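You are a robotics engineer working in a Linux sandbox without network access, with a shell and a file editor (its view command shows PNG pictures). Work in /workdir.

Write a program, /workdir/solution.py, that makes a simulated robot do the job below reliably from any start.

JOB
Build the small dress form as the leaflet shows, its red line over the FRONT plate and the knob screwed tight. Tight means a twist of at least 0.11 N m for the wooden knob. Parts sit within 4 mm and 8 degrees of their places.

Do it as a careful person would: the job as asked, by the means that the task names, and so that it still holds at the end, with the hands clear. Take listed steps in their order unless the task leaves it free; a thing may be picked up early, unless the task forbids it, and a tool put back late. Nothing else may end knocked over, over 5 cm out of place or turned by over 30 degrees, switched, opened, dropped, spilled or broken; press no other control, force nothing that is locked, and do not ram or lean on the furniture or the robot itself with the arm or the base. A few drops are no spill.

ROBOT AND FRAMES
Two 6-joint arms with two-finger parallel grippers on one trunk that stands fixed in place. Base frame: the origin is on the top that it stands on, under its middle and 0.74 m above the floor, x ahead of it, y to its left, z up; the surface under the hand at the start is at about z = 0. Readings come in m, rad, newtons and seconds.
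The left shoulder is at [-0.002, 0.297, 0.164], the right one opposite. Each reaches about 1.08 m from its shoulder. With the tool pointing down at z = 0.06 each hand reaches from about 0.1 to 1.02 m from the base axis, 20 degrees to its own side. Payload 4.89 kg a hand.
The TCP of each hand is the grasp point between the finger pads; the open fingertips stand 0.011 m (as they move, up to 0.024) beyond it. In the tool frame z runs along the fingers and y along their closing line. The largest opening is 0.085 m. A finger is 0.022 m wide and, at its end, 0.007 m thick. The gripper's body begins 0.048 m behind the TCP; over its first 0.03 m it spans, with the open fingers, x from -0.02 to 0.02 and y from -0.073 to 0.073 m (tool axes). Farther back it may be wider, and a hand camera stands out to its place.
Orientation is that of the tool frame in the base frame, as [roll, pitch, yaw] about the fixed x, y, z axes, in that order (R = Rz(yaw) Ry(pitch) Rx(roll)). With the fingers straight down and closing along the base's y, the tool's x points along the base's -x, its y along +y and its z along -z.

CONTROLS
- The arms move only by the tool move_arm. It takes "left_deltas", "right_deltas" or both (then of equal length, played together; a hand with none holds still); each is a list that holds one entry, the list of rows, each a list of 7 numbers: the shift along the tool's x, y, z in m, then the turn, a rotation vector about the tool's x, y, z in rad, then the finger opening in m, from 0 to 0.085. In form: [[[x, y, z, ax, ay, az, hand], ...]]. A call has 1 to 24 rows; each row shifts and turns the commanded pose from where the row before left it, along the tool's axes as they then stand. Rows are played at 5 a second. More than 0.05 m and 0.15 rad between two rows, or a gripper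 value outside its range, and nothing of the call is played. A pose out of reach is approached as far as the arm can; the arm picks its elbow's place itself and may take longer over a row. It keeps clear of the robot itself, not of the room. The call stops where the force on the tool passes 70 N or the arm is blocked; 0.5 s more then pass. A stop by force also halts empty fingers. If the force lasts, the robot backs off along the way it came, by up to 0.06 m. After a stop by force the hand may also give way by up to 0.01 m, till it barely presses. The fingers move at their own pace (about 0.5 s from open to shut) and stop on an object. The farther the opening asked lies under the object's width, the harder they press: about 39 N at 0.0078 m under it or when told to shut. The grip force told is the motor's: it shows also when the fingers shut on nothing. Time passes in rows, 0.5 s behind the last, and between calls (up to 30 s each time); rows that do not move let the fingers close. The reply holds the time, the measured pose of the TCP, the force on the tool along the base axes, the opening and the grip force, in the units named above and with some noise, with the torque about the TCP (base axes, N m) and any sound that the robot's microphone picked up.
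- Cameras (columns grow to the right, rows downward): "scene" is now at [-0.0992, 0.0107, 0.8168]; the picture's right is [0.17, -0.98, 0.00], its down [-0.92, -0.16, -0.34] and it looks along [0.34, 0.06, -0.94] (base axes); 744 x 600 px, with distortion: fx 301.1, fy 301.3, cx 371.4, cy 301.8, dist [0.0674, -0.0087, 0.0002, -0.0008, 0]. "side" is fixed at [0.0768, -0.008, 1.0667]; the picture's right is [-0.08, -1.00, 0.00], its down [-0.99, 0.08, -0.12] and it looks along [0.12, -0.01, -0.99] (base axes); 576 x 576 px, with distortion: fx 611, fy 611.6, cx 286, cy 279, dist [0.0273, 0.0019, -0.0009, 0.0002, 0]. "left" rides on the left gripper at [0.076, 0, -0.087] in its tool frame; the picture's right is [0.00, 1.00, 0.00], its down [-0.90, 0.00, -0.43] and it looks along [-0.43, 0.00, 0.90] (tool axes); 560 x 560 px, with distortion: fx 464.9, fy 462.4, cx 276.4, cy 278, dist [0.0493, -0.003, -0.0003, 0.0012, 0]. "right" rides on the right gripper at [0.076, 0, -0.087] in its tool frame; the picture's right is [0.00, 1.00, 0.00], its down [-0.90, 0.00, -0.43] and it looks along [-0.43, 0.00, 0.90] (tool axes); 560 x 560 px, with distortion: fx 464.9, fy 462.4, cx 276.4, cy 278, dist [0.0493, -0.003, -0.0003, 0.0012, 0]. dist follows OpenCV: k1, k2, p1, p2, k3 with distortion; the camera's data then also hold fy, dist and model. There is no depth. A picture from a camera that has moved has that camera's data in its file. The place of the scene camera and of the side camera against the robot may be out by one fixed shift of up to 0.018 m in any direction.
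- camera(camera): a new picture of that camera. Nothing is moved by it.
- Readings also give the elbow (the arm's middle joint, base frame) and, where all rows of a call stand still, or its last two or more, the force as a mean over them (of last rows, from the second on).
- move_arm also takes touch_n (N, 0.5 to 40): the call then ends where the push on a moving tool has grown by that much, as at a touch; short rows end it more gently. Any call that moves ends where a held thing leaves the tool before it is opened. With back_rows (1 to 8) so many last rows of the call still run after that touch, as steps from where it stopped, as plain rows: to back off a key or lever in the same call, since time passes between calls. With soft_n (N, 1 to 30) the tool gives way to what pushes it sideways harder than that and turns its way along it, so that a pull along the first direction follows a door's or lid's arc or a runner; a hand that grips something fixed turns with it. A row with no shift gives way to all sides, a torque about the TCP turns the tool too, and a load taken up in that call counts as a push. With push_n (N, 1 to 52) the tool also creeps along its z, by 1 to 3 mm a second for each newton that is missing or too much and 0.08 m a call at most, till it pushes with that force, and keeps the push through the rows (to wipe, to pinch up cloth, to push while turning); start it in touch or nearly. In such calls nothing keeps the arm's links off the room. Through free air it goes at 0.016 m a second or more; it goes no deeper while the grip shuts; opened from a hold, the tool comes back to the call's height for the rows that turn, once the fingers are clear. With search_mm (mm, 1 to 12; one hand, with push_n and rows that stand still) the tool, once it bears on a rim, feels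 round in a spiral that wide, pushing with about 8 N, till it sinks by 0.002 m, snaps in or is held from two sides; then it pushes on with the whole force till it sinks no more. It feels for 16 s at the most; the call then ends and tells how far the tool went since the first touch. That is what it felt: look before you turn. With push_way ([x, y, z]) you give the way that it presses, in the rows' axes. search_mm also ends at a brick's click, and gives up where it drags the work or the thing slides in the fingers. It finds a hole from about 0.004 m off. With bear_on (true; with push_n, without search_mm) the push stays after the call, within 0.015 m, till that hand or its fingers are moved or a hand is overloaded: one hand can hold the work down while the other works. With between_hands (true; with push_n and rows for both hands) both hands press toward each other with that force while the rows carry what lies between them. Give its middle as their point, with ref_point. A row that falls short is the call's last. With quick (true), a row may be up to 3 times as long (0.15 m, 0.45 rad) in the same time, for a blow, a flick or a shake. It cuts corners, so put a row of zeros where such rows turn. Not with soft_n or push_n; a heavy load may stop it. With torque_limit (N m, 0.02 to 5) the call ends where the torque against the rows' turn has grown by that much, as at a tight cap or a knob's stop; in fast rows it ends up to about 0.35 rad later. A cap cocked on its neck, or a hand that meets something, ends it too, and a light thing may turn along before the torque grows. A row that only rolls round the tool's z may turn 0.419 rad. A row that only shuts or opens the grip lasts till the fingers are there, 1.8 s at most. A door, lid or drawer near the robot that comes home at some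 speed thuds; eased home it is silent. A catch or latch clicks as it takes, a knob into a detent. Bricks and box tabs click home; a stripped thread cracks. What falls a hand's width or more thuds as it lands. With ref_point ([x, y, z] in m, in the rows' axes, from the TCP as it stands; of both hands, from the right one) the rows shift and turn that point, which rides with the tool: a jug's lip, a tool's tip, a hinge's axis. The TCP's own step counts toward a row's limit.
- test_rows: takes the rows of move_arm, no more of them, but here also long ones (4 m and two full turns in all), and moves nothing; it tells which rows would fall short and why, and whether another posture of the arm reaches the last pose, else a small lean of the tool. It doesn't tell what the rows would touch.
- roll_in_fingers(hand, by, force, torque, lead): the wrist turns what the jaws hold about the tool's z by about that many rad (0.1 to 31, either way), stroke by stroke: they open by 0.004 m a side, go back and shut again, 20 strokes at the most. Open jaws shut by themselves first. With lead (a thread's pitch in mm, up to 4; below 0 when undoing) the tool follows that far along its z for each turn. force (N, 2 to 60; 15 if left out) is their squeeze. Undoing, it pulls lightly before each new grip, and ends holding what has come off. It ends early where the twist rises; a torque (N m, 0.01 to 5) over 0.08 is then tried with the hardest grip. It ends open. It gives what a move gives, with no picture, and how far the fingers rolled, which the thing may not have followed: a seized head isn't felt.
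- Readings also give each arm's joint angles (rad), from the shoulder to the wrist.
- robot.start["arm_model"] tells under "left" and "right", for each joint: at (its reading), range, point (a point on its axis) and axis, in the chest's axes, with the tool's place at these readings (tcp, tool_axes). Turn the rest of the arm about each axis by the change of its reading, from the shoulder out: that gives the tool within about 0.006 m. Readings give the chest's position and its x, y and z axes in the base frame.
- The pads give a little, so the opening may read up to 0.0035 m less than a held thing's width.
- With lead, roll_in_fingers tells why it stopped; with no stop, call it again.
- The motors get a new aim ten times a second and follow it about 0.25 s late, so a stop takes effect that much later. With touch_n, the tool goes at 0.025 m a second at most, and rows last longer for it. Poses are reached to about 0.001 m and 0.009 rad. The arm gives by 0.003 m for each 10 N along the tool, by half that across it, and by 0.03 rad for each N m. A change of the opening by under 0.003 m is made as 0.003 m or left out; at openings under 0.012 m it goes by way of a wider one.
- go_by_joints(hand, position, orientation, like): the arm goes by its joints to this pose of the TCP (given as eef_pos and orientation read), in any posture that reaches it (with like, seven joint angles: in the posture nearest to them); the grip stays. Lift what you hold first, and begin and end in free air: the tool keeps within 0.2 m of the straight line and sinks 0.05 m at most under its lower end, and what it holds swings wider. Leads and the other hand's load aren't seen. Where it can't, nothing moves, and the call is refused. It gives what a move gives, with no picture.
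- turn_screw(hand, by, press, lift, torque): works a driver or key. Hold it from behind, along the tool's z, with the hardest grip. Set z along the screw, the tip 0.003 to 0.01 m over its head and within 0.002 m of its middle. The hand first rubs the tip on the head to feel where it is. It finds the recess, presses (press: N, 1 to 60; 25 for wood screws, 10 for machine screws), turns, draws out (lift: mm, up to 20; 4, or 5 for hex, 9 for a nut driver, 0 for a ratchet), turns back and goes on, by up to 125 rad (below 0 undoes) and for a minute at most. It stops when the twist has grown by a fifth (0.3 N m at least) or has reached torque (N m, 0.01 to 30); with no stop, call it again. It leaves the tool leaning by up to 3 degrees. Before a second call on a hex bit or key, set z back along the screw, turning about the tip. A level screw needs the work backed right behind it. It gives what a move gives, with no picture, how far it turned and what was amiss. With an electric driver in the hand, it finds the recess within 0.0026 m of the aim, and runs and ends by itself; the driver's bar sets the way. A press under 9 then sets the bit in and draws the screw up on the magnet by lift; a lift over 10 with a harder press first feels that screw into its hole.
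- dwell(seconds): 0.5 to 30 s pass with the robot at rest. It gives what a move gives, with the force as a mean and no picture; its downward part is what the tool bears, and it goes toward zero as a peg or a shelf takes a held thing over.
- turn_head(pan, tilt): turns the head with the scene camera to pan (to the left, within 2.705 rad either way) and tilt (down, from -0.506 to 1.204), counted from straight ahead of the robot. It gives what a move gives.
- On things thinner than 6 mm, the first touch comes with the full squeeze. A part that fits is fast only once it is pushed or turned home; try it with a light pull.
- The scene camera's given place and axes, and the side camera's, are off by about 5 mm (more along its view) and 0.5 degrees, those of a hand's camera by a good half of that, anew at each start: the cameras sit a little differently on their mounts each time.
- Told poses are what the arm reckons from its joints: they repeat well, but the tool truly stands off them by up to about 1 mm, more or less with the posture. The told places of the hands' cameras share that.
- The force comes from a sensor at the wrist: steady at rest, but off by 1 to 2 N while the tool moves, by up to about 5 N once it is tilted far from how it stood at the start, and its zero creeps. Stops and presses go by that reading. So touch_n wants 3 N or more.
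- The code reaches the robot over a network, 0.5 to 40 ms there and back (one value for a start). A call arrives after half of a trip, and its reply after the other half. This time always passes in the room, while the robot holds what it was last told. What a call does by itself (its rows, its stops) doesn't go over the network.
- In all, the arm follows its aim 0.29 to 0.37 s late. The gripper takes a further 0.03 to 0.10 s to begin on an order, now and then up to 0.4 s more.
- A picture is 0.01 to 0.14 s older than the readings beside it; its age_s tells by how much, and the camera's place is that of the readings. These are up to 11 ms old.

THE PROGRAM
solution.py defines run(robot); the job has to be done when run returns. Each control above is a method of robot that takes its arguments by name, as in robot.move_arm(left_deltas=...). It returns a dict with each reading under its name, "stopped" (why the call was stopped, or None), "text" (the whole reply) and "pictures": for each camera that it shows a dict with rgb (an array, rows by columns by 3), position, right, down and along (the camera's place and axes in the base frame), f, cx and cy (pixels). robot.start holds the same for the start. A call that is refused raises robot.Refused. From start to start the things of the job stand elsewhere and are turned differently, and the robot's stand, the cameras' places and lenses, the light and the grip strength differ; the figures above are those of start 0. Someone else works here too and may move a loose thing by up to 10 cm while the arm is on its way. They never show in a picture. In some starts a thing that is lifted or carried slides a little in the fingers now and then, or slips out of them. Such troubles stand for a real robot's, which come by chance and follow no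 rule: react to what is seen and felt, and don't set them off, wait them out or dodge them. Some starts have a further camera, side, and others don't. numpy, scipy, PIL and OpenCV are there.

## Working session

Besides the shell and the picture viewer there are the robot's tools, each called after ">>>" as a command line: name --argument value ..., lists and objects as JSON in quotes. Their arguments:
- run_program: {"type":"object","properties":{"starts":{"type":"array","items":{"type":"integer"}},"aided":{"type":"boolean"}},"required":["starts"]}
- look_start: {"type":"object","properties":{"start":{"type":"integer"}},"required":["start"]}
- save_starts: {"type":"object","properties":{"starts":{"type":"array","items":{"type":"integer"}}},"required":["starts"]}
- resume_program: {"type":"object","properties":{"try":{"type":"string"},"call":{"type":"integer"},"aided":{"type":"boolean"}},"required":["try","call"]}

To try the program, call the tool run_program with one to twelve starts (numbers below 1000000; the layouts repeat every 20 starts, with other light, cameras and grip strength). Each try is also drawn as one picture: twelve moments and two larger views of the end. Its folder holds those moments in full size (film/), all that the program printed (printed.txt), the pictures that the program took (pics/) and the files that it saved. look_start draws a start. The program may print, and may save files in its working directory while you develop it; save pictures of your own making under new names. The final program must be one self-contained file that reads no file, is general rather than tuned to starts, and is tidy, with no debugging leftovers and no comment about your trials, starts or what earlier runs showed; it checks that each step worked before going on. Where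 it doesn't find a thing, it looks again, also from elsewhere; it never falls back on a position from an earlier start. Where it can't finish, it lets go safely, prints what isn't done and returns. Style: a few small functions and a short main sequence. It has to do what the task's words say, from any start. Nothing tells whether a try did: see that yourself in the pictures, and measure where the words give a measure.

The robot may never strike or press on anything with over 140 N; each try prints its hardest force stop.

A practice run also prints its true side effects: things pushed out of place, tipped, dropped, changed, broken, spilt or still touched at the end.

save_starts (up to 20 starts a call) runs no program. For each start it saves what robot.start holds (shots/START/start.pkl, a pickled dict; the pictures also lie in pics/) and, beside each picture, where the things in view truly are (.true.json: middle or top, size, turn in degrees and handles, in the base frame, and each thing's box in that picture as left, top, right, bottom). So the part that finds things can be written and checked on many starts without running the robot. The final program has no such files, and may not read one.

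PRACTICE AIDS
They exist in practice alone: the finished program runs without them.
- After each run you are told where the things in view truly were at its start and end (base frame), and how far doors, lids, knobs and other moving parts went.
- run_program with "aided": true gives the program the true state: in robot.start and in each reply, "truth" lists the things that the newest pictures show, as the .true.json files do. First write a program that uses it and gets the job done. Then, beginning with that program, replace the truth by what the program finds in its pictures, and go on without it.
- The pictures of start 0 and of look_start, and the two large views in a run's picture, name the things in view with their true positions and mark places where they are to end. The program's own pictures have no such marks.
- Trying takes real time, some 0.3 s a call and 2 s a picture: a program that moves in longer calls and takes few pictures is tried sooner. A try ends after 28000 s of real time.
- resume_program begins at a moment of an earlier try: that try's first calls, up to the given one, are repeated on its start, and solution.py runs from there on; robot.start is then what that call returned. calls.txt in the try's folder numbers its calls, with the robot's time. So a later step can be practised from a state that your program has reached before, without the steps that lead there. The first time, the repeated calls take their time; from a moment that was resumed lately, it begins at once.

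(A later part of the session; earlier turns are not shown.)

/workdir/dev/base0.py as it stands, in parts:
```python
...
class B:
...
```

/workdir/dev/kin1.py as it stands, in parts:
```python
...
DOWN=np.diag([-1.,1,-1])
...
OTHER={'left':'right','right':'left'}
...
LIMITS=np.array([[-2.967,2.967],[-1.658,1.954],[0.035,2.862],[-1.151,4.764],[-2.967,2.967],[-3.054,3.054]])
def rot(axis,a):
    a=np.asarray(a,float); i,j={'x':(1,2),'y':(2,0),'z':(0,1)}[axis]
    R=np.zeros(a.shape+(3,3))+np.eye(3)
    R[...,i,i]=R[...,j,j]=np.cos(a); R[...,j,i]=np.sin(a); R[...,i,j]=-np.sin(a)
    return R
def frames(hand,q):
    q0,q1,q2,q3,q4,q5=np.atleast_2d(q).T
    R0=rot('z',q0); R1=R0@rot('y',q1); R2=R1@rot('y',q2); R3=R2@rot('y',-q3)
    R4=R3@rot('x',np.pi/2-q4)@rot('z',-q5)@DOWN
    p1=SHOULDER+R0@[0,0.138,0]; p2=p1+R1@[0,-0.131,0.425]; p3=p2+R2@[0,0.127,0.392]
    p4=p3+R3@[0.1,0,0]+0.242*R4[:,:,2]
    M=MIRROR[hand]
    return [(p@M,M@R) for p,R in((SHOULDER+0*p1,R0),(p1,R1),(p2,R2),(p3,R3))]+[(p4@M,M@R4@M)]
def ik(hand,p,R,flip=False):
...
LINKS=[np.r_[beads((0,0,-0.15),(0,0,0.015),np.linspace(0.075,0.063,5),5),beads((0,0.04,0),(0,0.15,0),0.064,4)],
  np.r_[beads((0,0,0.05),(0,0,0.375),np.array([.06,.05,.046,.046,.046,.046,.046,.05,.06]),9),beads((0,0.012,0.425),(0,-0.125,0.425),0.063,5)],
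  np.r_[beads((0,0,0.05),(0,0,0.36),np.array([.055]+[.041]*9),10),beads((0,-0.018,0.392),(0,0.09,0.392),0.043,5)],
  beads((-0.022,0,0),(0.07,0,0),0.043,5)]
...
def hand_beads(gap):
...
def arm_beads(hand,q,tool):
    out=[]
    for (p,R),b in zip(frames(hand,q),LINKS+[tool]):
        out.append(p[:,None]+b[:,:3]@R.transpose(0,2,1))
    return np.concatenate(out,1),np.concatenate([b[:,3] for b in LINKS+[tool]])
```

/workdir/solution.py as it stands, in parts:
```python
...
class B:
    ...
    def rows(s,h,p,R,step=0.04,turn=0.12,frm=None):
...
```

View /workdir/pics/a.png

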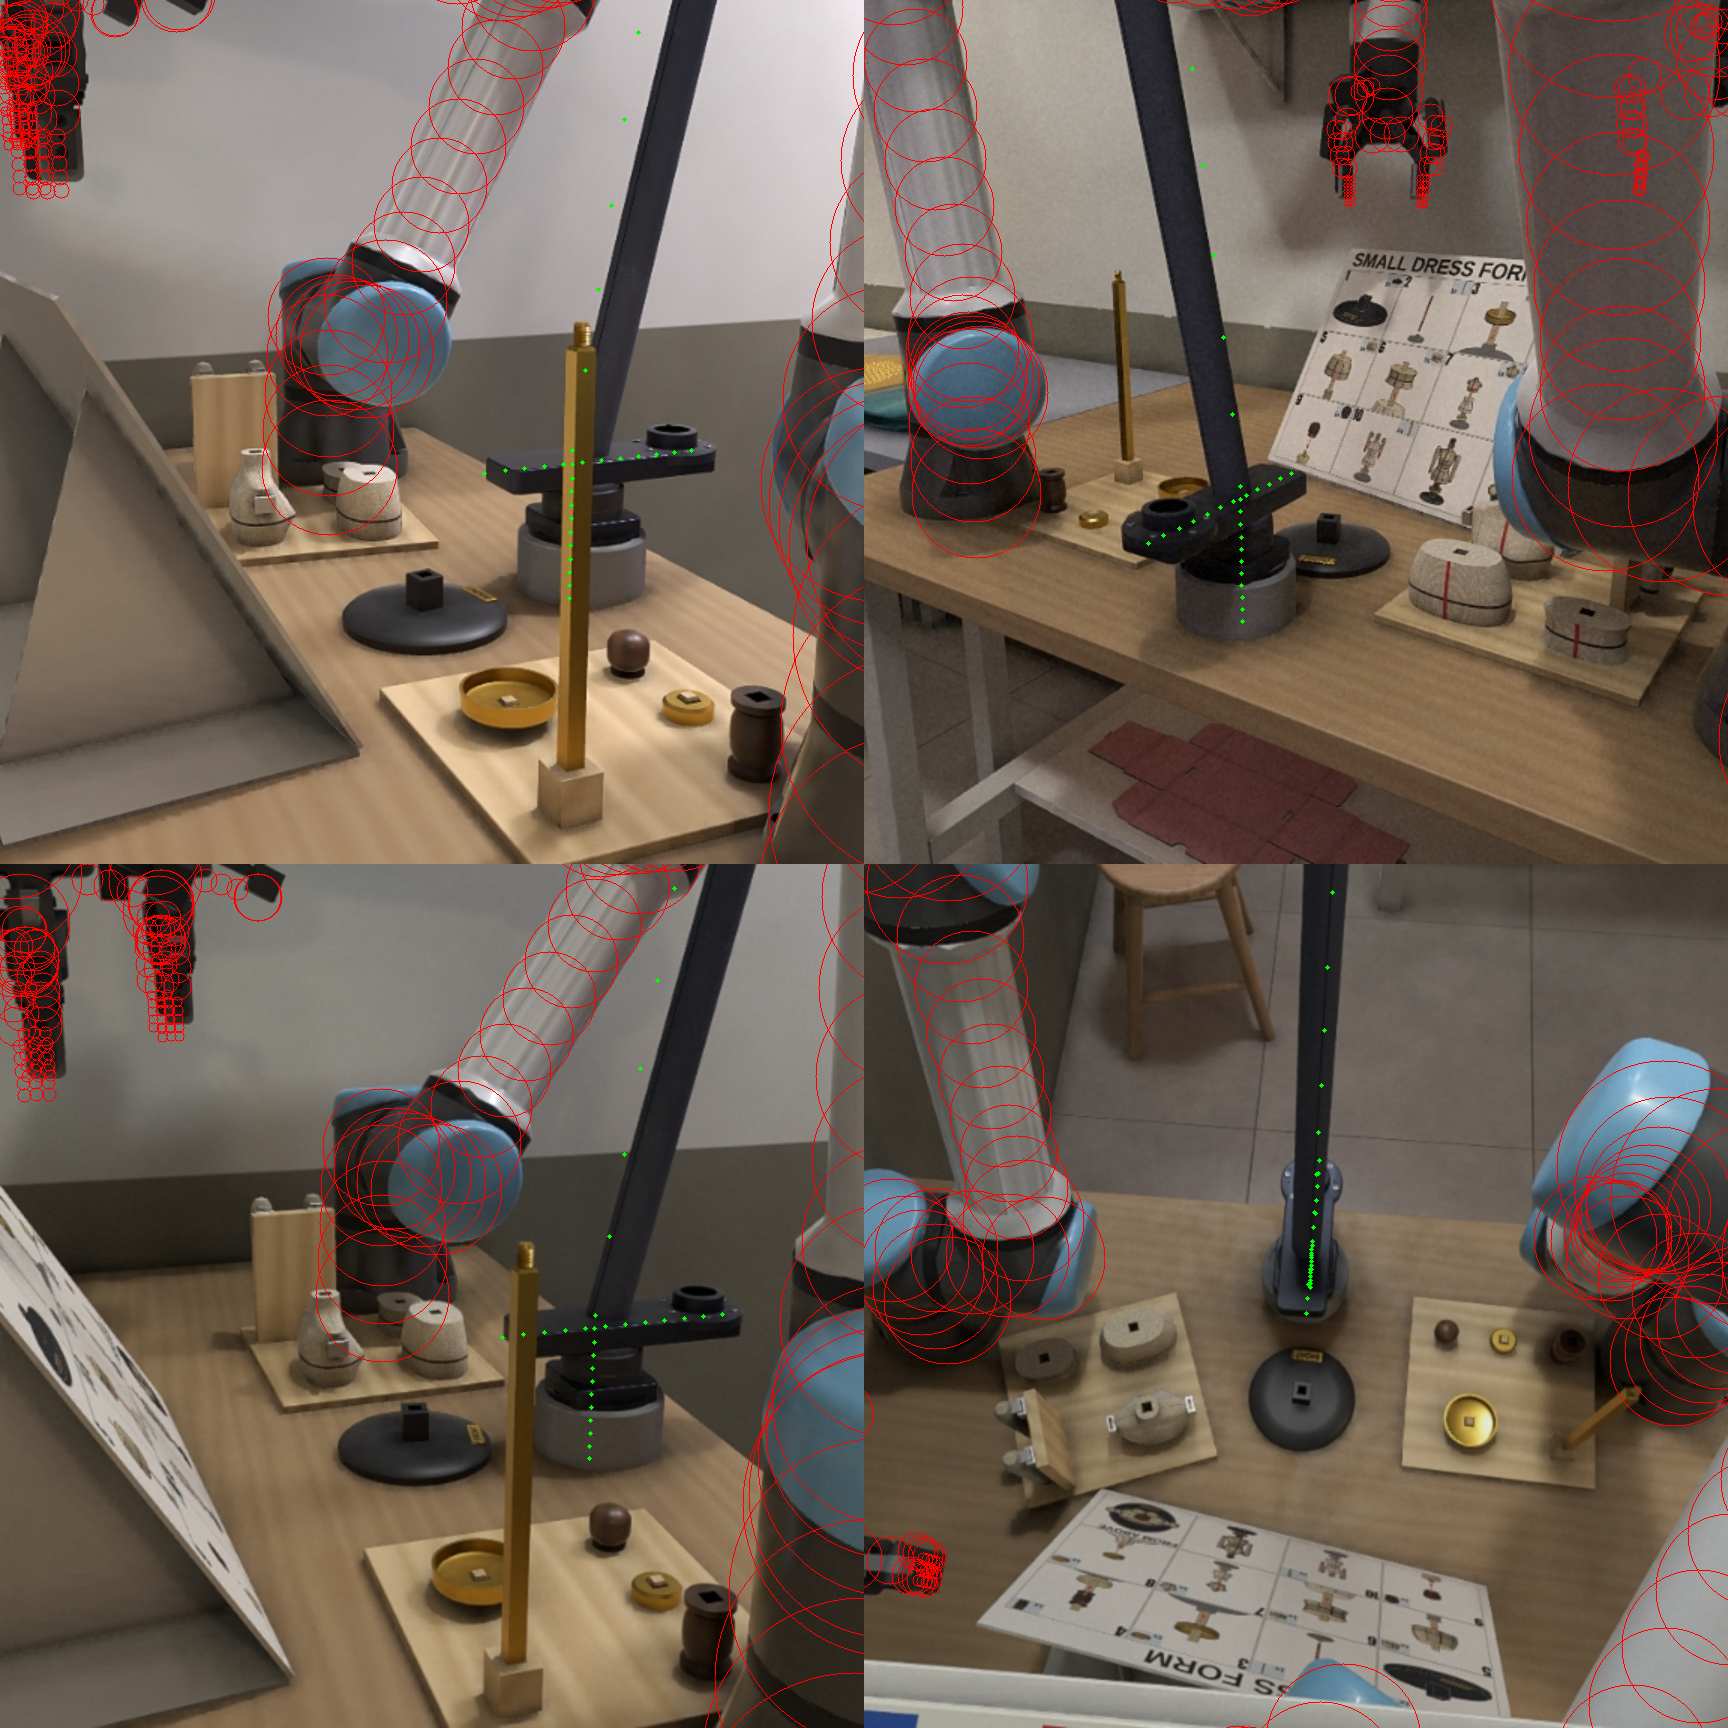

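```bash
cd /workdir/dev; cat > world1.py <<'EOF'
from kin1 import *
def solid(p,half,R=np.eye(3),round_=False): return (np.array(p,float),np.array(R),np.array(half,float),round_)
def distance(solids,X):
    d=np.full(X.shape[:-1],9.)
    for p,R,half,round_ in solids:
        Y=np.abs((X-p)@R)
        if round_: e=np.stack([np.hypot(Y[...,0],Y[...,1])-half[0],Y[...,2]-half[2]],-1)
        else: e=Y-half
        d=np.minimum(d,np.linalg.norm(np.maximum(e,0),axis=-1)+np.minimum(e.max(-1),0))
    return d
ROOM=[solid((0,-1.6,0),(3,1,3)),solid((1.69,0,0),(1,3,3)),solid((0.62,0,0.81),(0.21,0.62,0.2)),
      solid((0.6,0.36,0.53),(0.11,0.04,0.1)),solid((0.6,-0.36,0.53),(0.11,0.04,0.1)),
      solid((0,0,0.05),(0.047,0.047,0.05),round_=True),solid((-0.028,0,0.112),(0.103,0.022,0.014)),
      solid((-0.083,0,0.46),(0.018,0.018,0.36),rot('y',-0.22)),solid((-0.16,0,0.9),(0.1,0.14,0.11))]
TABLE=solid((0,0,-1),(3,3,1))
N_BASE=5; N_UP=len(LINKS[0])+len(LINKS[1]); N_FORE=N_UP+len(LINKS[2]); N_ARM=N_FORE+len(LINKS[3])
def gap_between(A,ra,B,rb):
    d2=(A*A).sum(-1)[:,:,None]+(B*B).sum(-1)[:,None,:]-2*A@B.transpose(0,2,1)
    return (np.sqrt(np.maximum(d2,0))-ra[:,None]-rb).min((1,2))
def clearance(hand,q,tool,solids,other=None,detail=False):
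    q=np.atleast_2d(q); out=np.full((len(q),5),-1.); ok=~np.isnan(q).any(1)
    if ok.any():
        X,r=arm_beads(hand,q[ok],tool)
        out[ok,0]=(distance(ROOM+[TABLE],X[:,N_BASE:])-r[N_BASE:]).min(1)
        out[ok,1]=(distance(solids,X[:,N_BASE:])-r[N_BASE:]).min(1)
        out[ok,2]=gap_between(X[:,N_FORE-2:],r[N_FORE-2:],X[:,:N_UP-7],r[:N_UP-7])
        out[ok,3]=gap_between(X[:,N_ARM+3:],r[N_ARM+3:],X[:,N_UP-7:N_FORE-2],r[N_UP-7:N_FORE-2])
        out[ok,4]=gap_between(X,r,*other) if other is not None else 1
    return out if detail else out.min(1)
def line(a,b,step=0.03): return np.linspace(a,b,int(np.abs(b-a).max()/step)+2)
def find_path(free,a,b,rng=np.random.default_rng(0),tries=1500):
    ok=lambda u,v: free(line(u,v,0.2)) and free(line(u,v))
    if ok(a,b): return [a,b]
    trees=[([a],[-1]),([b],[-1])]
    lo=np.maximum(np.minimum(a,b)-0.8,LIMITS[:,0]+0.05); hi=np.minimum(np.maximum(a,b)+0.8,LIMITS[:,1]-0.05)
    lo[4],hi[4]=(max(lo[4],0.35),min(hi[4],2.8)) if a[4]>0 else (lo[4],min(hi[4],-0.35))
    def grow(tree,goal,reach):
        nodes,parents=tree; i=int(np.argmin(np.abs(np.array(nodes)-goal)@[3,3,2,1,1,.5]))
        d=goal-nodes[i]; q=nodes[i]+d*min(1,reach/np.abs(d).max())
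        if not ok(nodes[i],q): return None
        nodes.append(q); parents.append(i); return q
    for k in range(tries):
        q=grow(trees[k%2],rng.uniform(lo,hi),rng.choice([0.15,0.5]))
        if q is not None and grow(trees[1-k%2],q,9) is not None: break
    else: return None
    halves=[]
    for nodes,parents in trees:
        i=len(nodes)-1; h=[]
        while i>=0: h.append(nodes[i]); i=parents[i]
        halves.append(h)
    path=halves[0][::-1]+halves[1][1:]
    for k in range(60):
        path=list(np.concatenate([line(u,v,0.5)[:-1] for u,v in zip(path,path[1:])]))+[b] if k%20==0 else path
        i,j=sorted(rng.integers(0,len(path),2))
        if j>i+1 and ok(path[i],path[j]): path=path[:i+1]+path[j:]
    return path
def true_solids(things):
    S={}
    for t in things:
        n=t['name']; c=np.array(t['centre']); R=rot('z',np.radians(t['yaw'])); h=np.array(t['size'])/2
        if n=='arm' and n in S: n='arm2'
        if n=='dress form leaflet':
            S[n]=[solid(c,(0.21,0.004,0.165),R@rot('x',-0.63)),solid(c*[1,1,0]+R@[0,0.05,0.065],(0.2,0.05,0.065),R)]
        elif n=='body parts board':
            c=c*[1,1,0]; S[n]=[solid(c+[0,0,0.004],(0.105,0.1,0.004),R),solid(c+R@[0.052,0.058,0.067],(0.008,0.042,0.067),R)]
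        elif n=='stand parts board':
            c=c*[1,1,0]; S[n]=[solid(c+[0,0,0.004],(0.105,0.1,0.004),R),solid(c+R@[-0.068,0.062,0.017],(0.011,0.011,0.017),R)]
        elif n=='iron foot':
            c=c*[1,1,0]; S[n]=[solid(c+[0,0,0.007],(0.06,0.06,0.007),R,True),solid(c+[0,0,0.02],(0.01,0.01,0.017),R)]
        else:
            if t['tilt']>20: R=R@rot('x',-np.radians(t['tilt']))
            S[n]=[solid(c,h,R,abs(h[0]-h[1])<1e-4)]
    return S
EOF
cat > feas.py <<'EOF'
import json,sys
from world1 import *
def tool_R(az,tilt): return rot('z',az)@rot('y',tilt)@DOWN   # az: way the camera's far side; tilt>0 lifts the camera
PARK={'right':np.array([1.35,0.0,0.3,0.3,1.57,0]),'left':np.array([1.35,-0.4,0.9,0.5,1.57,0])}
# name: width, grasp z above part's foot, final foot z, symmetric
G={'square pole':(0.01,0.225,0.012),'pin dish':(0.058,0.018,0.037),'wooden column':(0.028,0.034,0.040),'hip piece':(0.052,0.036,0.082),'waist piece':(0.042,0.026,0.132),'bust piece':(0.024,0.078,0.160),'neck plate':(0.03,0.026,0.236),'wooden knob':(0.027,0.03,0.246),'arm':(0.021,0.12,0.1)}
for i in range(20):
    things=json.load(open(f'../shots/{i}/pics/000_scene.true.json'))['things']
    if len(things)<14:
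        for c in('side','left','right'):
            for t in json.load(open(f'../shots/{i}/pics/000_{c}.true.json'))['things']:
                if t['name'] not in [u['name'] for u in things]: things.append(t)
    S=true_solids(things); T={t['name']:t for t in things}
    foot=np.array(T['iron foot']['centre'])*[1,1,0]; fy=np.radians(T['iron foot']['yaw'])
    print('layout',i)
    for n,(w,gz,fz) in G.items():
        if n not in T: continue
        if n!='square pole': S['square pole']=[solid(foot+[0,0,0.135],(0.005,0.005,0.123),rot('z',fy))]
        S.pop(n); sol=sum(S.values(),[])
        t=T[n]; py=np.radians(t['yaw']); p=np.array(t['centre']); p[2]=t['foot_top_z'][0]+gz
        body=n.endswith('piece') or n=='arm'
        azs=py+(np.array([0,np.pi]) if body else np.arange(4)*np.pi/2 if n=='square pole' else np.arange(24)*np.pi/12)
        tilts=np.radians([-35,-45,65,75] if n in('pin dish','wooden column','hip piece','waist piece') else [0,-15,15,-30,30])
        res=[]
        for hand in('left','right'):
          o=arm_beads(OTHER[hand],PARK[OTHER[hand]],hand_beads(0.085))
          for flip in (False,True):
            best=(-1,)
            tool=hand_beads(min(w+0.016,0.085)); 
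            for tl in tilts:
                R=tool_R(azs,tl)
                c=np.min([clearance(hand,ik(hand,np.tile(p+[0,0,dz],(len(R),1)),R,flip),tool,sol,o,True)+[0,0.01,0,0,0] for dz in(0,0.04)],(0,2))
                for k in ([0] if body else range(4)):
                    R2=tool_R(azs+fy-py+k*np.pi/2,tl)
                    c2=np.min([clearance(hand,ik(hand,np.tile(foot+[0,0,z],(len(R),1)),R2,flip),tool,S['dress form leaflet']+S['iron foot']+[b for m in S if m!='square pole' for b in S[m]],o,True)+[0,0.01,0,0,0] for z in(fz+gz,max(0.27+gz,fz+gz+0.03) if n!='square pole' else fz+gz+0.04)],(0,2))
                    m=np.minimum(c,c2); j=m.argmax()
                    if m[j]>best[0]+0.002: best=(round(m[j]*1000)/1000,int(np.degrees(tl)),int(np.degrees(azs[j])%360),k)
            res.append(f"{hand[0]}{'f' if flip else ' '}{best}".ljust(28).replace('np.float64',''))
        print('  ',n.ljust(14),*res)
    sys.stdout.flush()
EOF
time python3 feas.py > feas.txt; head -70 feas.txt
```

```text
layout 0
   square pole    l (0.053, -14, 90, 0)        lf(0.038, -29, 180, 0)       r (0.067, -14, 180, 0)       rf(-1,)                     
   pin dish       l (0.016, 65, 315, 1)        lf(0.014, -35, 345, 3)       r (0.016, 65, 60, 0)         rf(0.011, -35, 45, 0)       
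   wooden column  l (0.02, 65, 315, 1)         lf(0.018, -35, 90, 2)        r (0.02, 65, 345, 1)         rf(0.018, -35, 90, 0)       
   hip piece      l (0.025, -35, 93, 0)        lf(0.001, -45, 93, 0)        r (0.006, -35, 274, 0)       rf(0.025, -35, 93, 0)       
   waist piece    l (0.013, -35, 92, 0)        lf(0.013, -35, 272, 0)       r (0.013, -35, 272, 0)       rf(-1,)                     
   bust piece     l (0.032, 0, 274, 0)         lf(-0.026, -29, 93, 0)       r (0.032, 0, 274, 0)         rf(-1,)                     
   neck plate     l (0.01, -14, 45, 0)         lf(0.01, -14, 90, 0)         r (0.011, 0, 270, 0)         rf(0.01, -14, 90, 1)        
   wooden knob    l (0.015, 0, 270, 0)         lf(0.014, -14, 345, 1)       r (0.014, -14, 270, 0)       rf(0.014, -14, 119, 1)      
   arm            l (0.014, 0, 272, 0)         lf(-1,)                      r (0.014, 0, 272, 0)         rf(-1,)                     
layout 1
   square pole    l (0.053, -14, 88, 0)        lf(0.038, -29, 178, 1)       r (0.067, -14, 178, 0)       rf(-1,)                     
   pin dish       l (0.014, -35, 208, 0)       lf(0.016, 65, 178, 3)        r (0.016, 65, 58, 0)         rf(-0.001, -45, 103, 2)     
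   wooden column  l (0.022, 65, 298, 0)        lf(0.018, -35, 72, 2)        r (0.018, -35, 132, 0)       rf(0.015, -35, 88, 0)       
   hip piece      l (0.014, -35, 83, 0)        lf(-0.006, 75, 83, 0)        r (-0.006, 75, 83, 0)        rf(-0.012, -35, 83, 0)      
   waist piece    l (-0.026, -35, 263, 0)      lf(0.013, -35, 263, 0)       r (0.013, -35, 263, 0)       rf(-1,)                     
   bust piece     l (0.057, 14, 263, 0)        lf(0.025, 29, 263, 0)        r (0.056, -14, 263, 0)       rf(-1,)                     
   neck plate     l (0.01, -14, 58, 0)         lf(0.01, -14, 88, 0)         r (0.011, 0, 268, 0)         rf(0.01, -14, 103, 1)       
   wooden knob    l (0.015, 0, 268, 0)         lf(0.014, -14, 163, 0)       r (0.014, -14, 268, 0)       rf(0.014, -14, 117, 1)      
   arm            l (0.014, 0, 263, 0)         lf(-1,)                      r (0.014, 0, 263, 0)         rf(-1,)                     
layout 2
   square pole    l (0.053, -14, 90, 0)        lf(0.038, -29, 180, 1)       r (0.067, -14, 180, 0)       rf(-1,)                     
   pin dish       l (0.016, 65, 29, 0)         lf(0.006, -45, 345, 3)       r (0.014, -35, 149, 0)       rf(0.0, -35, 74, 0)         
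   wooden column  l (0.023, 65, 300, 0)        lf(0.013, -35, 74, 2)        r (0.018, -35, 149, 0)       rf(0.015, -35, 90, 0)       
   hip piece      l (0.013, -35, 84, 0)        lf(-0.002, -35, 265, 0)      r (-0.002, -35, 265, 0)      rf(-1,)                     
   waist piece    l (-0.017, -35, 265, 0)      lf(0.013, -35, 265, 0)       r (0.013, -45, 265, 0)       rf(0.002, -35, 265, 0)      
   bust piece     l (0.056, 0, 264, 0)         lf(0.038, 14, 264, 0)        r (0.048, -29, 264, 0)       rf(-1,)                     
   neck plate     l (0.01, -14, 45, 0)         lf(0.01, -14, 90, 0)         r (0.011, 0, 270, 0)         rf(0.01, -14, 105, 1)       
   wooden knob    l (0.015, 0, 270, 0)         lf(0.014, -14, 165, 0)       r (0.014, -14, 270, 0)       rf(0.014, -14, 119, 1)      
   arm            l (0.015, 0, 265, 0)         lf(-1,)                      r (0.015, 0, 265, 0)         rf(-1,)                     
layout 3
   square pole    l (0.053, -14, 88, 0)        lf(0.041, -29, 178, 1)       r (0.067, -14, 178, 0)       rf(-1,)                     
   pin dish       l (0.016, 65, 298, 0)        lf(0.009, -45, 343, 3)       r (0.016, 65, 43, 0)         rf(0.015, -45, 58, 2)       
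   wooden column  l (0.022, 65, 283, 0)        lf(0.017, -35, 103, 0)       r (0.018, -35, 117, 0)       rf(0.016, -35, 88, 0)       
   hip piece      l (0.012, -35, 269, 0)       lf(0.012, -35, 269, 0)       r (0.012, -35, 269, 0)       rf(-1,)                     
   waist piece    l (-0.011, -35, 269, 0)      lf(0.013, -35, 269, 0)       r (0.013, -45, 269, 0)       rf(0.011, -35, 269, 0)      
   bust piece     l (0.06, 0, 269, 0)          lf(0.031, 14, 269, 0)        r (0.037, -29, 269, 0)       rf(-1,)                     
   neck plate     l (0.01, -14, 117, 0)        lf(0.01, -14, 72, 0)         r (0.011, 0, 268, 0)         rf(0.01, -14, 103, 1)       
   wooden knob    l (0.015, 0, 268, 0)         lf(0.014, -14, 43, 0)        r (0.015, 0, 268, 0)         rf(0.014, -14, 103, 1)      
   arm            l (0.017, 0, 269, 0)         lf(-1,)                      r (0.017, -14, 269, 0)       rf(-1,)                     
layout 4
   square pole    l (0.053, -14, 90, 0)        lf(0.038, -29, 180, 0)       r (0.067, -29, 90, 1)        rf(-1,)                     
   pin dish       l (0.016, 65, 315, 1)        lf(0.015, -45, 345, 3)       r (0.014, -35, 149, 0)       rf(0.008, -35, 90, 0)       
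   wooden column  l (0.021, 65, 239, 1)        lf(0.017, -35, 134, 0)       r (0.02, 65, 345, 0)         rf(0.018, -35, 90, 0)       
   hip piece      l (0.013, -35, 91, 0)        lf(0.015, -35, 271, 0)       r (0.015, -35, 271, 0)       rf(-1,)                     
   waist piece    l (-0.017, -35, 274, 0)      lf(0.013, -35, 274, 0)       r (0.013, -45, 274, 0)       rf(-0.002, -35, 274, 0)     
   bust piece     l (0.056, 14, 271, 0)        lf(0.035, 14, 271, 0)        r (0.023, -29, 271, 0)       rf(-1,)                     
   neck plate     l (0.01, -14, 45, 0)         lf(0.01, -14, 90, 0)         r (0.011, 0, 270, 0)         rf(0.01, -14, 90, 2)        
   wooden knob    l (0.015, 0, 270, 0)         lf(0.014, -14, 165, 0)       r (0.015, 0, 270, 0)         rf(0.014, -14, 119, 1)      
   arm            l (0.015, 0, 272, 0)         lf(-1,)                      r (0.015, 0, 92, 0)          rf(-1,)                     
layout 5
   square pole    l (0.053, -14, 93, 0)        lf(0.032, -29, 184, 1)       r (0.066, -14, 184, 0)       rf(-1,)                     
   pin dish       l (0.016, 65, 33, 0)         lf(0.014, -35, 3, 3)         r (0.016, 65, 48, 0)         rf(0.011, -35, 33, 0)       
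   wooden column  l (0.025, 75, 304, 1)        lf(0.018, -35, 138, 2)       r (0.023, 65, 334, 1)        rf(0.018, -35, 138, 1)      
   hip piece      l (-0.013, -35, 274, 0)      lf(-0.013, -35, 274, 0)      r (-0.013, -35, 274, 0)      rf(-1,)                     
   waist piece    l (-0.022, -35, 274, 0)      lf(0.013, -35, 274, 0)       r (0.013, -35, 274, 0)       rf(0.013, -35, 274, 0)      
   bust piece     l (0.058, 14, 274, 0)        lf(0.017, 29, 274, 0)        r (0.031, -14, 274, 0)       rf(-1,)                     
   neck plate     l (0.01, -14, 48, 0)         lf(0.01, -14, 64, 0)         r (0.011, 0, 274, 0)         rf(0.01, -14, 93, 1)        
   wooden knob    l (0.015, 0, 274, 0)         lf(0.014, -14, 3, 1)         r (0.014, -14, 319, 0)       rf(0.014, -14, 154, 1)      
   arm            l (0.015, 0, 274, 0)         lf(-1,)                      r (0.015, 0, 274, 0)         rf(-1,)                     
layout 6
   square pole    l (0.053, -14, 90, 0)        lf(0.038, -29, 180, 0)       r (0.061, 14, 0, 1)          rf(-1,)                     
   pin dish       l (0.014, -35, 180, 0)       lf(0.014, -35, 210, 1)       r (0.014, -35, 149, 0)       rf(0.015, -45, 105, 2)      
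   wooden column  l (0.023, 65, 300, 0)        lf(0.018, -35, 119, 2)       r (0.02, 65, 345, 0)         rf(0.023, 65, 300, 0)       
   hip piece      l (0.013, -35, 269, 0)       lf(-1,)                      r (-0.031, 65, 89, 0)        rf(-1,)                     
   waist piece    l (-0.02, -35, 268, 0)       lf(-1,)                      r (-0.007, 65, 88, 0)        rf(0.013, -35, 268, 0)      
   bust piece     l (0.061, 0, 269, 0)         lf(-1,)                      r (0.046, 29, 89, 0)         rf(0.029, -14, 269, 0)      
   neck plate     l (0.01, -14, 45, 0)         lf(0.01, -14, 149, 0)        r (0.011, 0, 285, 0)         rf(0.01, -14, 90, 2)        
   wooden knob    l (0.015, 0, 270, 0)         lf(0.014, -14, 165, 0)       r (0.014, -14, 194, 0)       rf(0.014, -14, 134, 1)      
   arm            l (0.015, 0, 269, 0)         lf(-1,)                      r (0.017, 14, 89, 0)         rf(-1,)                     
real	2m2.251s
user	1m44.841s
sys	0m17.526s
```

```bash
cd /workdir/dev; for k in hip waist "arm " knob; do grep "$k" feas.txt | cat -n | cut -c4-140 | sed 's/  */ /g'; done
```

```text
 1	 hip piece l (0.025, -35, 93, 0) lf(0.001, -45, 93, 0) r (0.006, -35, 274, 0) rf(0.025, -35, 93, 0) 
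 2	 hip piece l (0.014, -35, 83, 0) lf(-0.006, 75, 83, 0) r (-0.006, 75, 83, 0) rf(-0.012, -35, 83, 0) 
 3	 hip piece l (0.013, -35, 84, 0) lf(-0.002, -35, 265, 0) r (-0.002, -35, 265, 0) rf(-1,) 
 4	 hip piece l (0.012, -35, 269, 0) lf(0.012, -35, 269, 0) r (0.012, -35, 269, 0) rf(-1,) 
 5	 hip piece l (0.013, -35, 91, 0) lf(0.015, -35, 271, 0) r (0.015, -35, 271, 0) rf(-1,) 
 6	 hip piece l (-0.013, -35, 274, 0) lf(-0.013, -35, 274, 0) r (-0.013, -35, 274, 0) rf(-1,) 
 7	 hip piece l (0.013, -35, 269, 0) lf(-1,) r (-0.031, 65, 89, 0) rf(-1,) 
 8	 hip piece l (-0.03, -35, 284, 0) lf(-0.044, 65, 104, 0) r (-0.01, -35, 284, 0) rf(-1,) 
 9	 hip piece l (0.013, -35, 83, 0) lf(-0.015, -35, 263, 0) r (-0.015, -35, 263, 0) rf(-1,) 
 10	 hip piece l (0.014, -35, 91, 0) lf(-0.019, -35, 271, 0) r (-0.019, -35, 271, 0) rf(-1,) 
 11	 hip piece l (0.015, -35, 90, 0) lf(-0.014, -45, 270, 0) r (-0.012, -35, 270, 0) rf(-1,) 
 12	 hip piece l (0.008, -35, 88, 0) lf(0.006, -35, 268, 0) r (0.006, -35, 268, 0) rf(-1,) 
 13	 hip piece l (0.015, -35, 91, 0) lf(0.006, -35, 271, 0) r (0.006, -35, 271, 0) rf(-1,) 
 14	 hip piece l (0.014, -35, 297, 0) lf(-1,) r (-0.012, 65, 117, 0) rf(0.014, -35, 297, 0) 
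 15	 hip piece l (0.015, -35, 91, 0) lf(0.0, -45, 271, 0) r (0.006, -35, 271, 0) rf(-1,) 
 16	 hip piece l (0.014, -35, 83, 0) lf(0.014, -35, 264, 0) r (0.014, -35, 264, 0) rf(-1,) 
 17	 hip piece l (0.004, 65, 291, 0) lf(-0.042, 65, 111, 0) r (0.01, -35, 291, 0) rf(-1,) 
 18	 hip piece l (0.014, -35, 91, 0) lf(-0.013, -35, 271, 0) r (-0.013, -35, 271, 0) rf(-1,) 
 19	 hip piece l (0.002, -35, 268, 0) lf(0.002, -35, 268, 0) r (0.002, -35, 268, 0) rf(-1,) 
 20	 hip piece l (0.015, -35, 79, 0) lf(-0.074, -45, 79, 0) r (-0.019, 65, 79, 0) rf(-1,) 
 1	 waist piece l (0.013, -35, 92, 0) lf(0.013, -35, 272, 0) r (0.013, -35, 272, 0) rf(-1,) 
 2	 waist piece l (-0.026, -35, 263, 0) lf(0.013, -35, 263, 0) r (0.013, -35, 263, 0) rf(-1,) 
 3	 waist piece l (-0.017, -35, 265, 0) lf(0.013, -35, 265, 0) r (0.013, -45, 265, 0) rf(0.002, -35, 265, 0) 
 4	 waist piece l (-0.011, -35, 269, 0) lf(0.013, -35, 269, 0) r (0.013, -45, 269, 0) rf(0.011, -35, 269, 0) 
 5	 waist piece l (-0.017, -35, 274, 0) lf(0.013, -35, 274, 0) r (0.013, -45, 274, 0) rf(-0.002, -35, 274, 0) 
 6	 waist piece l (-0.022, -35, 274, 0) lf(0.013, -35, 274, 0) r (0.013, -35, 274, 0) rf(0.013, -35, 274, 0) 
 7	 waist piece l (-0.02, -35, 268, 0) lf(-1,) r (-0.007, 65, 88, 0) rf(0.013, -35, 268, 0) 
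 8	 waist piece l (-0.009, -35, 284, 0) lf(-0.013, 65, 104, 0) r (0.013, -45, 284, 0) rf(0.013, -35, 284, 0) 
 9	 waist piece l (-0.014, -35, 261, 0) lf(0.013, -35, 261, 0) r (0.012, -45, 261, 0) rf(0.013, -35, 261, 0) 
 10	 waist piece l (-0.005, -35, 271, 0) lf(0.013, -35, 271, 0) r (0.013, -35, 271, 0) rf(0.013, -35, 271, 0) 
 11	 waist piece l (-0.03, -35, 272, 0) lf(0.013, -45, 272, 0) r (0.013, -35, 272, 0) rf(0.006, -35, 272, 0) 
 12	 waist piece l (-0.003, -35, 268, 0) lf(0.013, -35, 268, 0) r (0.013, -35, 268, 0) rf(0.013, -35, 268, 0) 
 13	 waist piece l (-0.031, -35, 271, 0) lf(0.013, -35, 271, 0) r (0.013, -45, 271, 0) rf(0.0, -35, 271, 0) 
 14	 waist piece l (0.013, -35, 297, 0) lf(-1,) r (0.014, 65, 117, 0) rf(0.013, -35, 297, 0) 
 15	 waist piece l (-0.031, -35, 271, 0) lf(0.013, -35, 271, 0) r (0.013, -45, 271, 0) rf(0.001, -35, 271, 0) 
 16	 waist piece l (0.007, -35, 264, 0) lf(0.015, 65, 83, 0) r (0.015, 65, 83, 0) rf(0.013, -35, 264, 0) 
 17	 waist piece l (-0.012, -35, 291, 0) lf(-0.004, 65, 111, 0) r (0.013, -45, 291, 0) rf(0.013, -35, 291, 0) 
 18	 waist piece l (-0.035, -35, 271, 0) lf(0.013, -35, 271, 0) r (0.013, -35, 271, 0) rf(0.009, -35, 271, 0) 
 19	 waist piece l (-0.021, -35, 267, 0) lf(0.013, -35, 267, 0) r (0.013, -35, 267, 0) rf(-0.002, -35, 267, 0) 
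 20	 waist piece l (-0.017, 65, 79, 0) lf(-1,) r (0.016, 65, 79, 0) rf(0.013, -35, 259, 0) 
 1	 arm l (0.014, 0, 272, 0) lf(-1,) r (0.014, 0, 272, 0) rf(-1,) 
 2	 arm l (0.014, 0, 263, 0) lf(-1,) r (0.014, 0, 263, 0) rf(-1,) 
 3	 arm l (0.015, 0, 265, 0) lf(-1,) r (0.015, 0, 265, 0) rf(-1,) 
 4	 arm l (0.017, 0, 269, 0) lf(-1,) r (0.017, -14, 269, 0) rf(-1,) 
 5	 arm l (0.015, 0, 272, 0) lf(-1,) r (0.015, 0, 92, 0) rf(-1,) 
 6	 arm l (0.015, 0, 274, 0) lf(-1,) r (0.015, 0, 274, 0) rf(-1,) 
 7	 arm l (0.015, 0, 269, 0) lf(-1,) r (0.017, 14, 89, 0) rf(-1,) 
 8	 arm l (0.015, 0, 284, 0) lf(-1,) r (0.015, 0, 284, 0) rf(-1,) 
 9	 arm l (0.013, 0, 263, 0) lf(-1,) r (0.015, -14, 263, 0) rf(-1,) 
 10	 arm l (0.015, 0, 271, 0) lf(-1,) r (0.015, 0, 271, 0) rf(-1,) 
 11	 arm l (0.015, 0, 272, 0) lf(-1,) r (0.015, 0, 272, 0) rf(-1,) 
 12	 arm l (0.014, 0, 268, 0) lf(-1,) r (0.014, 0, 268, 0) rf(-1,) 
 13	 arm l (0.017, 0, 272, 0) lf(-1,) r (0.017, 0, 272, 0) rf(-1,) 
 14	 arm l (0.015, 0, 297, 0) lf(-1,) r (0.015, 0, 117, 0) rf(-0.019, -29, 297, 0) 
 15	 arm l (0.014, 0, 272, 0) lf(-1,) r (0.014, 0, 272, 0) rf(-1,) 
 16	 arm l (0.015, 0, 264, 0) lf(-1,) r (0.015, 0, 264, 0) rf(-1,) 
 17	 arm l (0.015, 0, 291, 0) lf(-1,) r (0.015, 0, 291, 0) rf(-1,) 
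 18	 arm l (0.014, 0, 271, 0) lf(-1,) r (0.014, 0, 91, 0) rf(-1,) 
 19	 arm l (0.014, 0, 267, 0) lf(-1,) r (0.014, 0, 267, 0) rf(-1,) 
 20	 arm l (0.017, 0, 79, 0) lf(-1,) r (0.017, 0, 259, 0) rf(-1,) 
 1	 wooden knob l (0.015, 0, 270, 0) lf(0.014, -14, 345, 1) r (0.014, -14, 270, 0) rf(0.014, -14, 119, 1) 
 2	 wooden knob l (0.015, 0, 268, 0) lf(0.014, -14, 163, 0) r (0.014, -14, 268, 0) rf(0.014, -14, 117, 1) 
 3	 wooden knob l (0.015, 0, 270, 0) lf(0.014, -14, 165, 0) r (0.014, -14, 270, 0) rf(0.014, -14, 119, 1) 
 4	 wooden knob l (0.015, 0, 268, 0) lf(0.014, -14, 43, 0) r (0.015, 0, 268, 0) rf(0.014, -14, 103, 1) 
 5	 wooden knob l (0.015, 0, 270, 0) lf(0.014, -14, 165, 0) r (0.015, 0, 270, 0) rf(0.014, -14, 119, 1) 
 6	 wooden knob l (0.015, 0, 274, 0) lf(0.014, -14, 3, 1) r (0.014, -14, 319, 0) rf(0.014, -14, 154, 1) 
 7	 wooden knob l (0.015, 0, 270, 0) lf(0.014, -14, 165, 0) r (0.014, -14, 194, 0) rf(0.014, -14, 134, 1) 
 8	 wooden knob l (0.015, 0, 270, 0) lf(0.014, -14, 330, 1) r (0.014, -14, 270, 0) rf(0.014, -14, 119, 1) 
 9	 wooden knob l (0.015, 0, 266, 0) lf(0.014, -14, 56, 0) r (0.015, 0, 266, 0) rf(0.014, -14, 101, 1) 
 10	 wooden knob l (0.015, 0, 267, 0) lf(0.014, -14, 41, 0) r (0.015, 0, 267, 0) rf(0.014, -14, 87, 1) 
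 11	 wooden knob l (0.015, 0, 271, 0) lf(0.014, -14, 166, 0) r (0.014, -14, 211, 0) rf(0.014, -14, 136, 1) 
 12	 wooden knob l (0.015, 0, 270, 0) lf(0.014, -14, 165, 0) r (0.014, -14, 270, 0) rf(0.014, -14, 119, 1) 
 13	 wooden knob l (0.015, 0, 270, 0) lf(0.014, -14, 180, 0) r (0.015, 0, 270, 0) rf(0.014, -14, 119, 1) 
 14	 wooden knob l (0.015, 0, 270, 0) lf(0.014, -14, 180, 0) r (0.015, 0, 285, 0) rf(0.014, -14, 149, 1) 
 15	 wooden knob l (0.015, 0, 270, 0) lf(0.014, -14, 165, 0) r (0.015, 0, 270, 0) rf(0.014, -14, 119, 1) 
 16	 wooden knob l (0.015, 0, 270, 0) lf(0.013, -14, 149, 0) r (0.014, -14, 330, 0) rf(0.014, -14, 105, 1) 
 17	 wooden knob l (0.015, 0, 268, 0) lf(0.014, -14, 163, 0) r (0.014, -14, 313, 0) rf(0.014, -14, 132, 1) 
 18	 wooden knob l (0.015, 0, 270, 0) lf(0.014, -14, 165, 0) r (0.014, -14, 270, 0) rf(0.014, -14, 119, 1) 
 19	 wooden knob l (0.015, 0, 268, 0) lf(0.014, -14, 43, 0) r (0.014, -14, 298, 0) rf(0.014, -14, 117, 1) 
 20	 wooden knob l (0.015, 0, 270, 0) lf(0.014, -14, 194, 0) r (0.014, -14, 315, 0) rf(0.014, -14, 119, 1) 
```

```bash
cd /workdir/dev; cat > drv.py <<'EOF'
import time,pickle
CAM_P=np.array([0.076,0,-0.087]); CAM_R=rot('y',-0.4433)@np.array([[0,-1.,0],[1,0,0],[0,0,1]])
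def tool_R(az,tilt): return rot('z',az)@rot('y',tilt)@DOWN
PARK={'right':np.array([1.35,0.0,0.3,0.3,1.57,0]),'left':np.array([1.35,-0.4,0.9,0.5,1.57,0])}
class Rig:
    def __init__(s,robot):
        s.robot=robot; s.now=robot.start; s.grip={h:0.085 for h in OTHER}; s.solids={}; s.held={h:np.zeros((0,4)) for h in OTHER}; s.n=0
    def q(s,h): return np.delete(s.now[h+'_joint angles'],2)
    def pose(s,h): return np.array(s.now[h+'_eef_pos']),Rot.from_euler('xyz',s.now[h+'_orientation']).as_matrix()
    def clear(s,h,q,skip=(),detail=False):
        o=OTHER[h]; other=arm_beads(o,s.q(o),np.r_[hand_beads(s.now[o+'_finger_gap']),s.held[o]])
        return clearance(h,q,np.r_[hand_beads(s.now[h+'_finger_gap']),s.held[h]],[b for k,v in s.solids.items() if k not in skip for b in v],other,detail)
    def play(s,h,poses,**kw):
        p0,R0=s.pose(h); rows=[]
        for p,R in poses:
            rows.append([*map(float,R0.T@(p-p0)),*map(float,Rot.from_matrix(R0.T@R).as_rotvec()),s.grip[h]]); p0,R0=p,R
        for i in range(0,len(rows),24):
            s.now=s.robot.move_arm(**{h+'_deltas':[rows[i:i+24]]},**kw)
            if s.now['stopped']: print('STOP',s.now['stopped']); break
        return s.now
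    def straight(s,h,p,R=None,step=0.03,rest=0,**kw):
        p0,R0=s.pose(h); R=R0 if R is None else R; p=np.array(p,float)
        rv=Rot.from_matrix(R0.T@R).as_rotvec(); n=max(1,int(np.ceil(max(np.linalg.norm(p-p0)/step,np.linalg.norm(rv)/0.12))))
        return s.play(h,[(p0+(p-p0)*t,R0@Rot.from_rotvec(rv*t).as_matrix()) for t in np.r_[np.arange(1,n+1)/n,[1]*rest]],**kw)
    def go(s,h,goal,margin=0.02,rest=2):
        a=s.q(h); ca,cb=s.clear(h,np.array([a,goal]))
        def free(Q):
            need=np.minimum(margin,np.minimum(ca-0.002+0.05*np.abs(Q-a).max(1),cb-0.002+0.05*np.abs(Q-goal).max(1)))
            return (s.clear(h,Q)>need).all()
        t=time.time(); path=find_path(free,a,goal)
        if path is None: print('NO PATH',h,a,goal,ca,cb); return False
        Q=np.concatenate([line(u,v,0.01)[1:] for u,v in zip(path,path[1:])]); P,R=frames(h,Q)[-1]
        cost=np.max([np.linalg.norm(np.diff(P,axis=0),axis=1)/0.035,(Rot.from_matrix(R[:-1]).inv()*Rot.from_matrix(R[1:])).magnitude()/0.12,np.abs(np.diff(Q,axis=0)).max(1)/0.12],0)
        idx=list(np.nonzero(np.diff(np.floor(np.cumsum(np.r_[0,cost]))))[0]+1)+[len(Q)-1]*(1+rest)
        s.play(h,[(P[i],R[i]) for i in idx])
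        err=np.abs(s.q(h)-goal).max()
        print('go',h,np.round(goal,2),'c %.3f %.3f'%(ca,cb),len(path),len(idx),'%.1fs'%(time.time()-t),'err %.3f'%err,np.round((s.pose(h)[0]-P[-1])*1000,1))
        return err<0.05
    def snap(s,c,name=''):
        r=s.robot.camera(camera=c); p=r['pictures'][c]
        if c in OTHER: p['tool']=s.pose(c); p['gap']=s.now[c+'_finger_gap']; p['q']=s.q(c)
        p['truth']=r.get('truth'); p['cam']=c; s.n+=1
        pickle.dump(p,open(f'v{s.n:03d}_{c}_{name}.pkl','wb')); return p
    def view(s,h,c,dist,az,el,name='',rolls=(0,np.pi,1.57,-1.57,0.8,-0.8,2.3,-2.3)):
        Rc=np.array([tool_R(az,el-np.pi/2+0.4433)@CAM_R@rot('z',r) for r in rolls])
        R=Rc@CAM_R.T; P=np.array(c)-dist*Rc[:,:,2]-R@CAM_P
        Q=ik(h,P,R); cl=s.clear(h,Q); ok=(cl>0.015)&(Q[:,4]>0.4)
        if not ok.any(): print('no view',name,az,el); return None
        j=np.argmin(np.where(ok,np.abs(Q-s.q(h)).max(1),99))
        if s.go(h,Q[j]): return s.snap(h,name)
def things_of(r):
    t=r['truth']
    return t['things'] if isinstance(t,dict) else t
EOF
cat > mk.sh <<'EOF'
#!/bin/bash
cd /workdir/dev; (cat kin1.py; tail -n +2 world1.py; cat drv.py "$@") > ../solution.py
EOF
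chmod +x mk.sh
cat > e3.py <<'EOF'
def run(robot):
    g=Rig(robot); things=things_of(robot.start); print([t['name'] for t in things])
    g.solids=true_solids(things); T={t['name']:np.array(t['centre']) for t in things}
    g.go('right',PARK['right'])
    for i in range(3):
        g.now=robot.dwell(seconds=0.5); print(g.now['right_eef_pos'],g.now['right_orientation'],g.now['chest position'],g.now['chest axes'])
    g.snap('side'); g.snap('scene')
    d=np.radians
    for n,c in [('foot',T['iron foot']),('hip',T['hip piece']),('bust',T['bust piece']),('waist',T['waist piece']),('arm',T['arm']+[0.02,0,0.04])]:
        for az,el in [(-90,89),(-90,45),(180,45),(-135,35),(-45,50),(0,60),(90,60),(135,45)]:
            g.view('left',c,0.15 if el<80 else 0.17,d(az),d(el),n)
    g.go('left',PARK['left'])
    for n,c in [('dish',T['pin dish']),('neck',T['neck plate']),('col',T['wooden column']),('knob',T['wooden knob']),('tip',T['square pole']+[0,0,0.115])]:
        for az,el in [(90,89),(90,40),(180,35),(135,25),(45,50)]:
            g.view('right',c,0.14 if el<80 else 0.16,d(az),d(el),n)
EOF
./mk.sh e3.py; python3 -c "
from world1 import *
exec(open('drv.py').read())
print(CAM_R.T.round(3)); R=tool_R(0,np.radians(45)-np.pi/2+0.4433)@CAM_R; print(R.T.round(2))"
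```

```text
[[ 0.     1.     0.   ]
 [-0.903  0.    -0.429]
 [-0.429  0.     0.903]]
[[ 0.    1.    0.  ]
 [ 0.71  0.    0.71]
 [ 0.71  0.   -0.71]]
```

>>> run_program --starts '[2]' --aided true

```text
start 2: the program crashed; ended at 51 s after 25 calls; force stops 0; side effects: none; picture: runs/004_start2/film.png
truly, at the start (base frame, m): iron foot middle [0.141, -0.008, 0.019], turned -81.0 degrees; square pole middle [0.181, 0.293, 0.131], turned -90.0 degrees; pin dish middle [0.164, 0.19, 0.021], turned -90.0 degrees; wooden column middle [0.069, 0.293, 0.029], turned -90.0 degrees; hip piece middle [0.093, -0.167, 0.033], turned -95.0 degrees; waist piece middle [0.082, -0.271, 0.022], turned -95.0 degrees; bust piece middle [0.187, -0.18, 0.046], turned -96.0 degrees; neck plate middle [0.064, 0.225, 0.013], turned -90.0 degrees; arm middle [0.159, -0.302, 0.083], turned -95.0 degrees; arm middle [0.21, -0.307, 0.083], turned -95.0 degrees; wooden knob middle [0.064, 0.159, 0.022], turned -90.0 degrees; dress form leaflet middle [0.388, 0.001, 0.133], turned -84.0 degrees; body parts board middle [0.138, -0.224, 0.067], turned -95.0 degrees
truly, at the end (base frame, m): iron foot middle [0.141, -0.008, 0.019], turned -81.0 degrees; square pole middle [0.181, 0.293, 0.131], turned -90.0 degrees; pin dish middle [0.164, 0.19, 0.021], turned -90.0 degrees; wooden column middle [0.069, 0.293, 0.029], turned -90.0 degrees; hip piece middle [0.093, -0.167, 0.033], turned -95.0 degrees; waist piece middle [0.082, -0.271, 0.022], turned -95.0 degrees; bust piece middle [0.187, -0.18, 0.046], turned -96.0 degrees; neck plate middle [0.064, 0.225, 0.013], turned -90.0 degrees; arm middle [0.159, -0.302, 0.083], turned -95.0 degrees; arm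 middle [0.21, -0.307, 0.083], turned -95.0 degrees; wooden knob middle [0.064, 0.159, 0.022], turned -90.0 degrees; body parts board middle [0.138, -0.224, 0.067], turned -95.0 degrees; dress form leaflet middle [0.388, 0.001, 0.133], turned -84.0 degrees; stand parts board middle [0.119, 0.225, 0.017], turned -90.0 degrees
21 3.3s err 0.014 [0.5 0.4 0.5]
[-0.0232, -0.1797, 0.722] [3.142, -0.002, -1.792] [0.0, -0.0001, 0.164] [[1.0, 0.0, 0.0], [0.0, 1.0, 0.0], [0.0, 0.0, 1.0]]
[-0.0232, -0.1797, 0.722] [3.142, -0.002, -1.792] [0.0, -0.0001, 0.164] [[1.0, 0.0, 0.0], [0.0, 1.0, 0.0], [0.0, 0.0, 1.0]]
[-0.0232, -0.1797, 0.722] [3.142, -0.002, -1.792] [0.0, -0.0001, 0.164] [[1.0, 0.0, 0.0], [0.0, 1.0, 0.0], [0.0, 0.0, 1.0]]
go left [0.99 0.29 1.91 1.78 1.47 0.2 ] c -0.015 0.047 2 12 1.7s err 0.003 [-0.7  0.   0.1]
no view foot -1.5707963267948966 0.7853981633974483
go left [ 0.9   0.13  2.19  2.1   1.3  -2.27] c 0.048 0.037 2 23 3.3s err 0.010 [0.3 0.1 0.2]
go left [ 0.72  0.02  2.45  2.44  1.06 -1.64] c 0.037 0.034 2 9 1.6s err 0.009 [ 0.5 -0.6  0.3]
no view foot -0.7853981633974483 0.8726646259971648
go left [1.1  0.09 2.28 2.41 1.64 1.09] c 0.033 0.016 7 25 4.6s err 0.006 [-0.5  0.4  0.1]
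go left [0.95 0.23 2.05 1.93 1.43 1.78] c 0.016 0.022 3 11 1.8s err 0.004 [-0.1  0.1 -0.3]
go left [ 1.02  0.22  2.04  1.93  1.49 -2.92] c 0.022 0.035 2 42 6.2s err 0.006 [ 0.2 -0.1 -0.3]
go left [ 1.47  0.56  1.51  1.8   1.91 -0.85] c 0.034 0.024 4 20 3.2s err 0.003 [-0.6  0.5  0.1]
go left [ 1.23  0.3   2.11  2.73  1.46 -0.32] c 0.025 0.018 3 23 3.5s err 0.004 [-0.3  0.3  0.5]
no view hip 3.141592653589793 0.7853981633974483
no view hip -2.356194490192345 0.6108652381980153
no view hip -0.7853981633974483 0.8726646259971648
no view hip 0.0 1.0471975511965976
Traceback (most recent call last):
  File "solution.py", line 192, in run
    g.view('left',c,0.15 if el<80 else 0.17,d(az),d(el),n)
    ~~~~~~^^^^^^^^^^^^^^^^^^^^^^^^^^^^^^^^^^^^^^^^^^^^^^^^
  File "solution.py", line 178, in view
    if s.go(h,Q[j]): return s.snap(h,name)
       ~~~~^^^^^^^^
  File "solution.py", line 163, in go
    s.play(h,[(P[i],R[i]) for i in idx])
    ~~~~~~^^^^^^^^^^^^^^^^^^^^^^^^^^^^^^
  File "solution.py", line 146, in play
    s.now=s.robot.move_arm(**{h+'_deltas':[rows[i:i+24]]},**kw)
          ~~~~~~~~~~~~~~~~^^^^^^^^^^^^^^^^^^^^^^^^^^^^^^^^^^^^^
Refused: row 1 steps farther than a row can; nothing moved
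```

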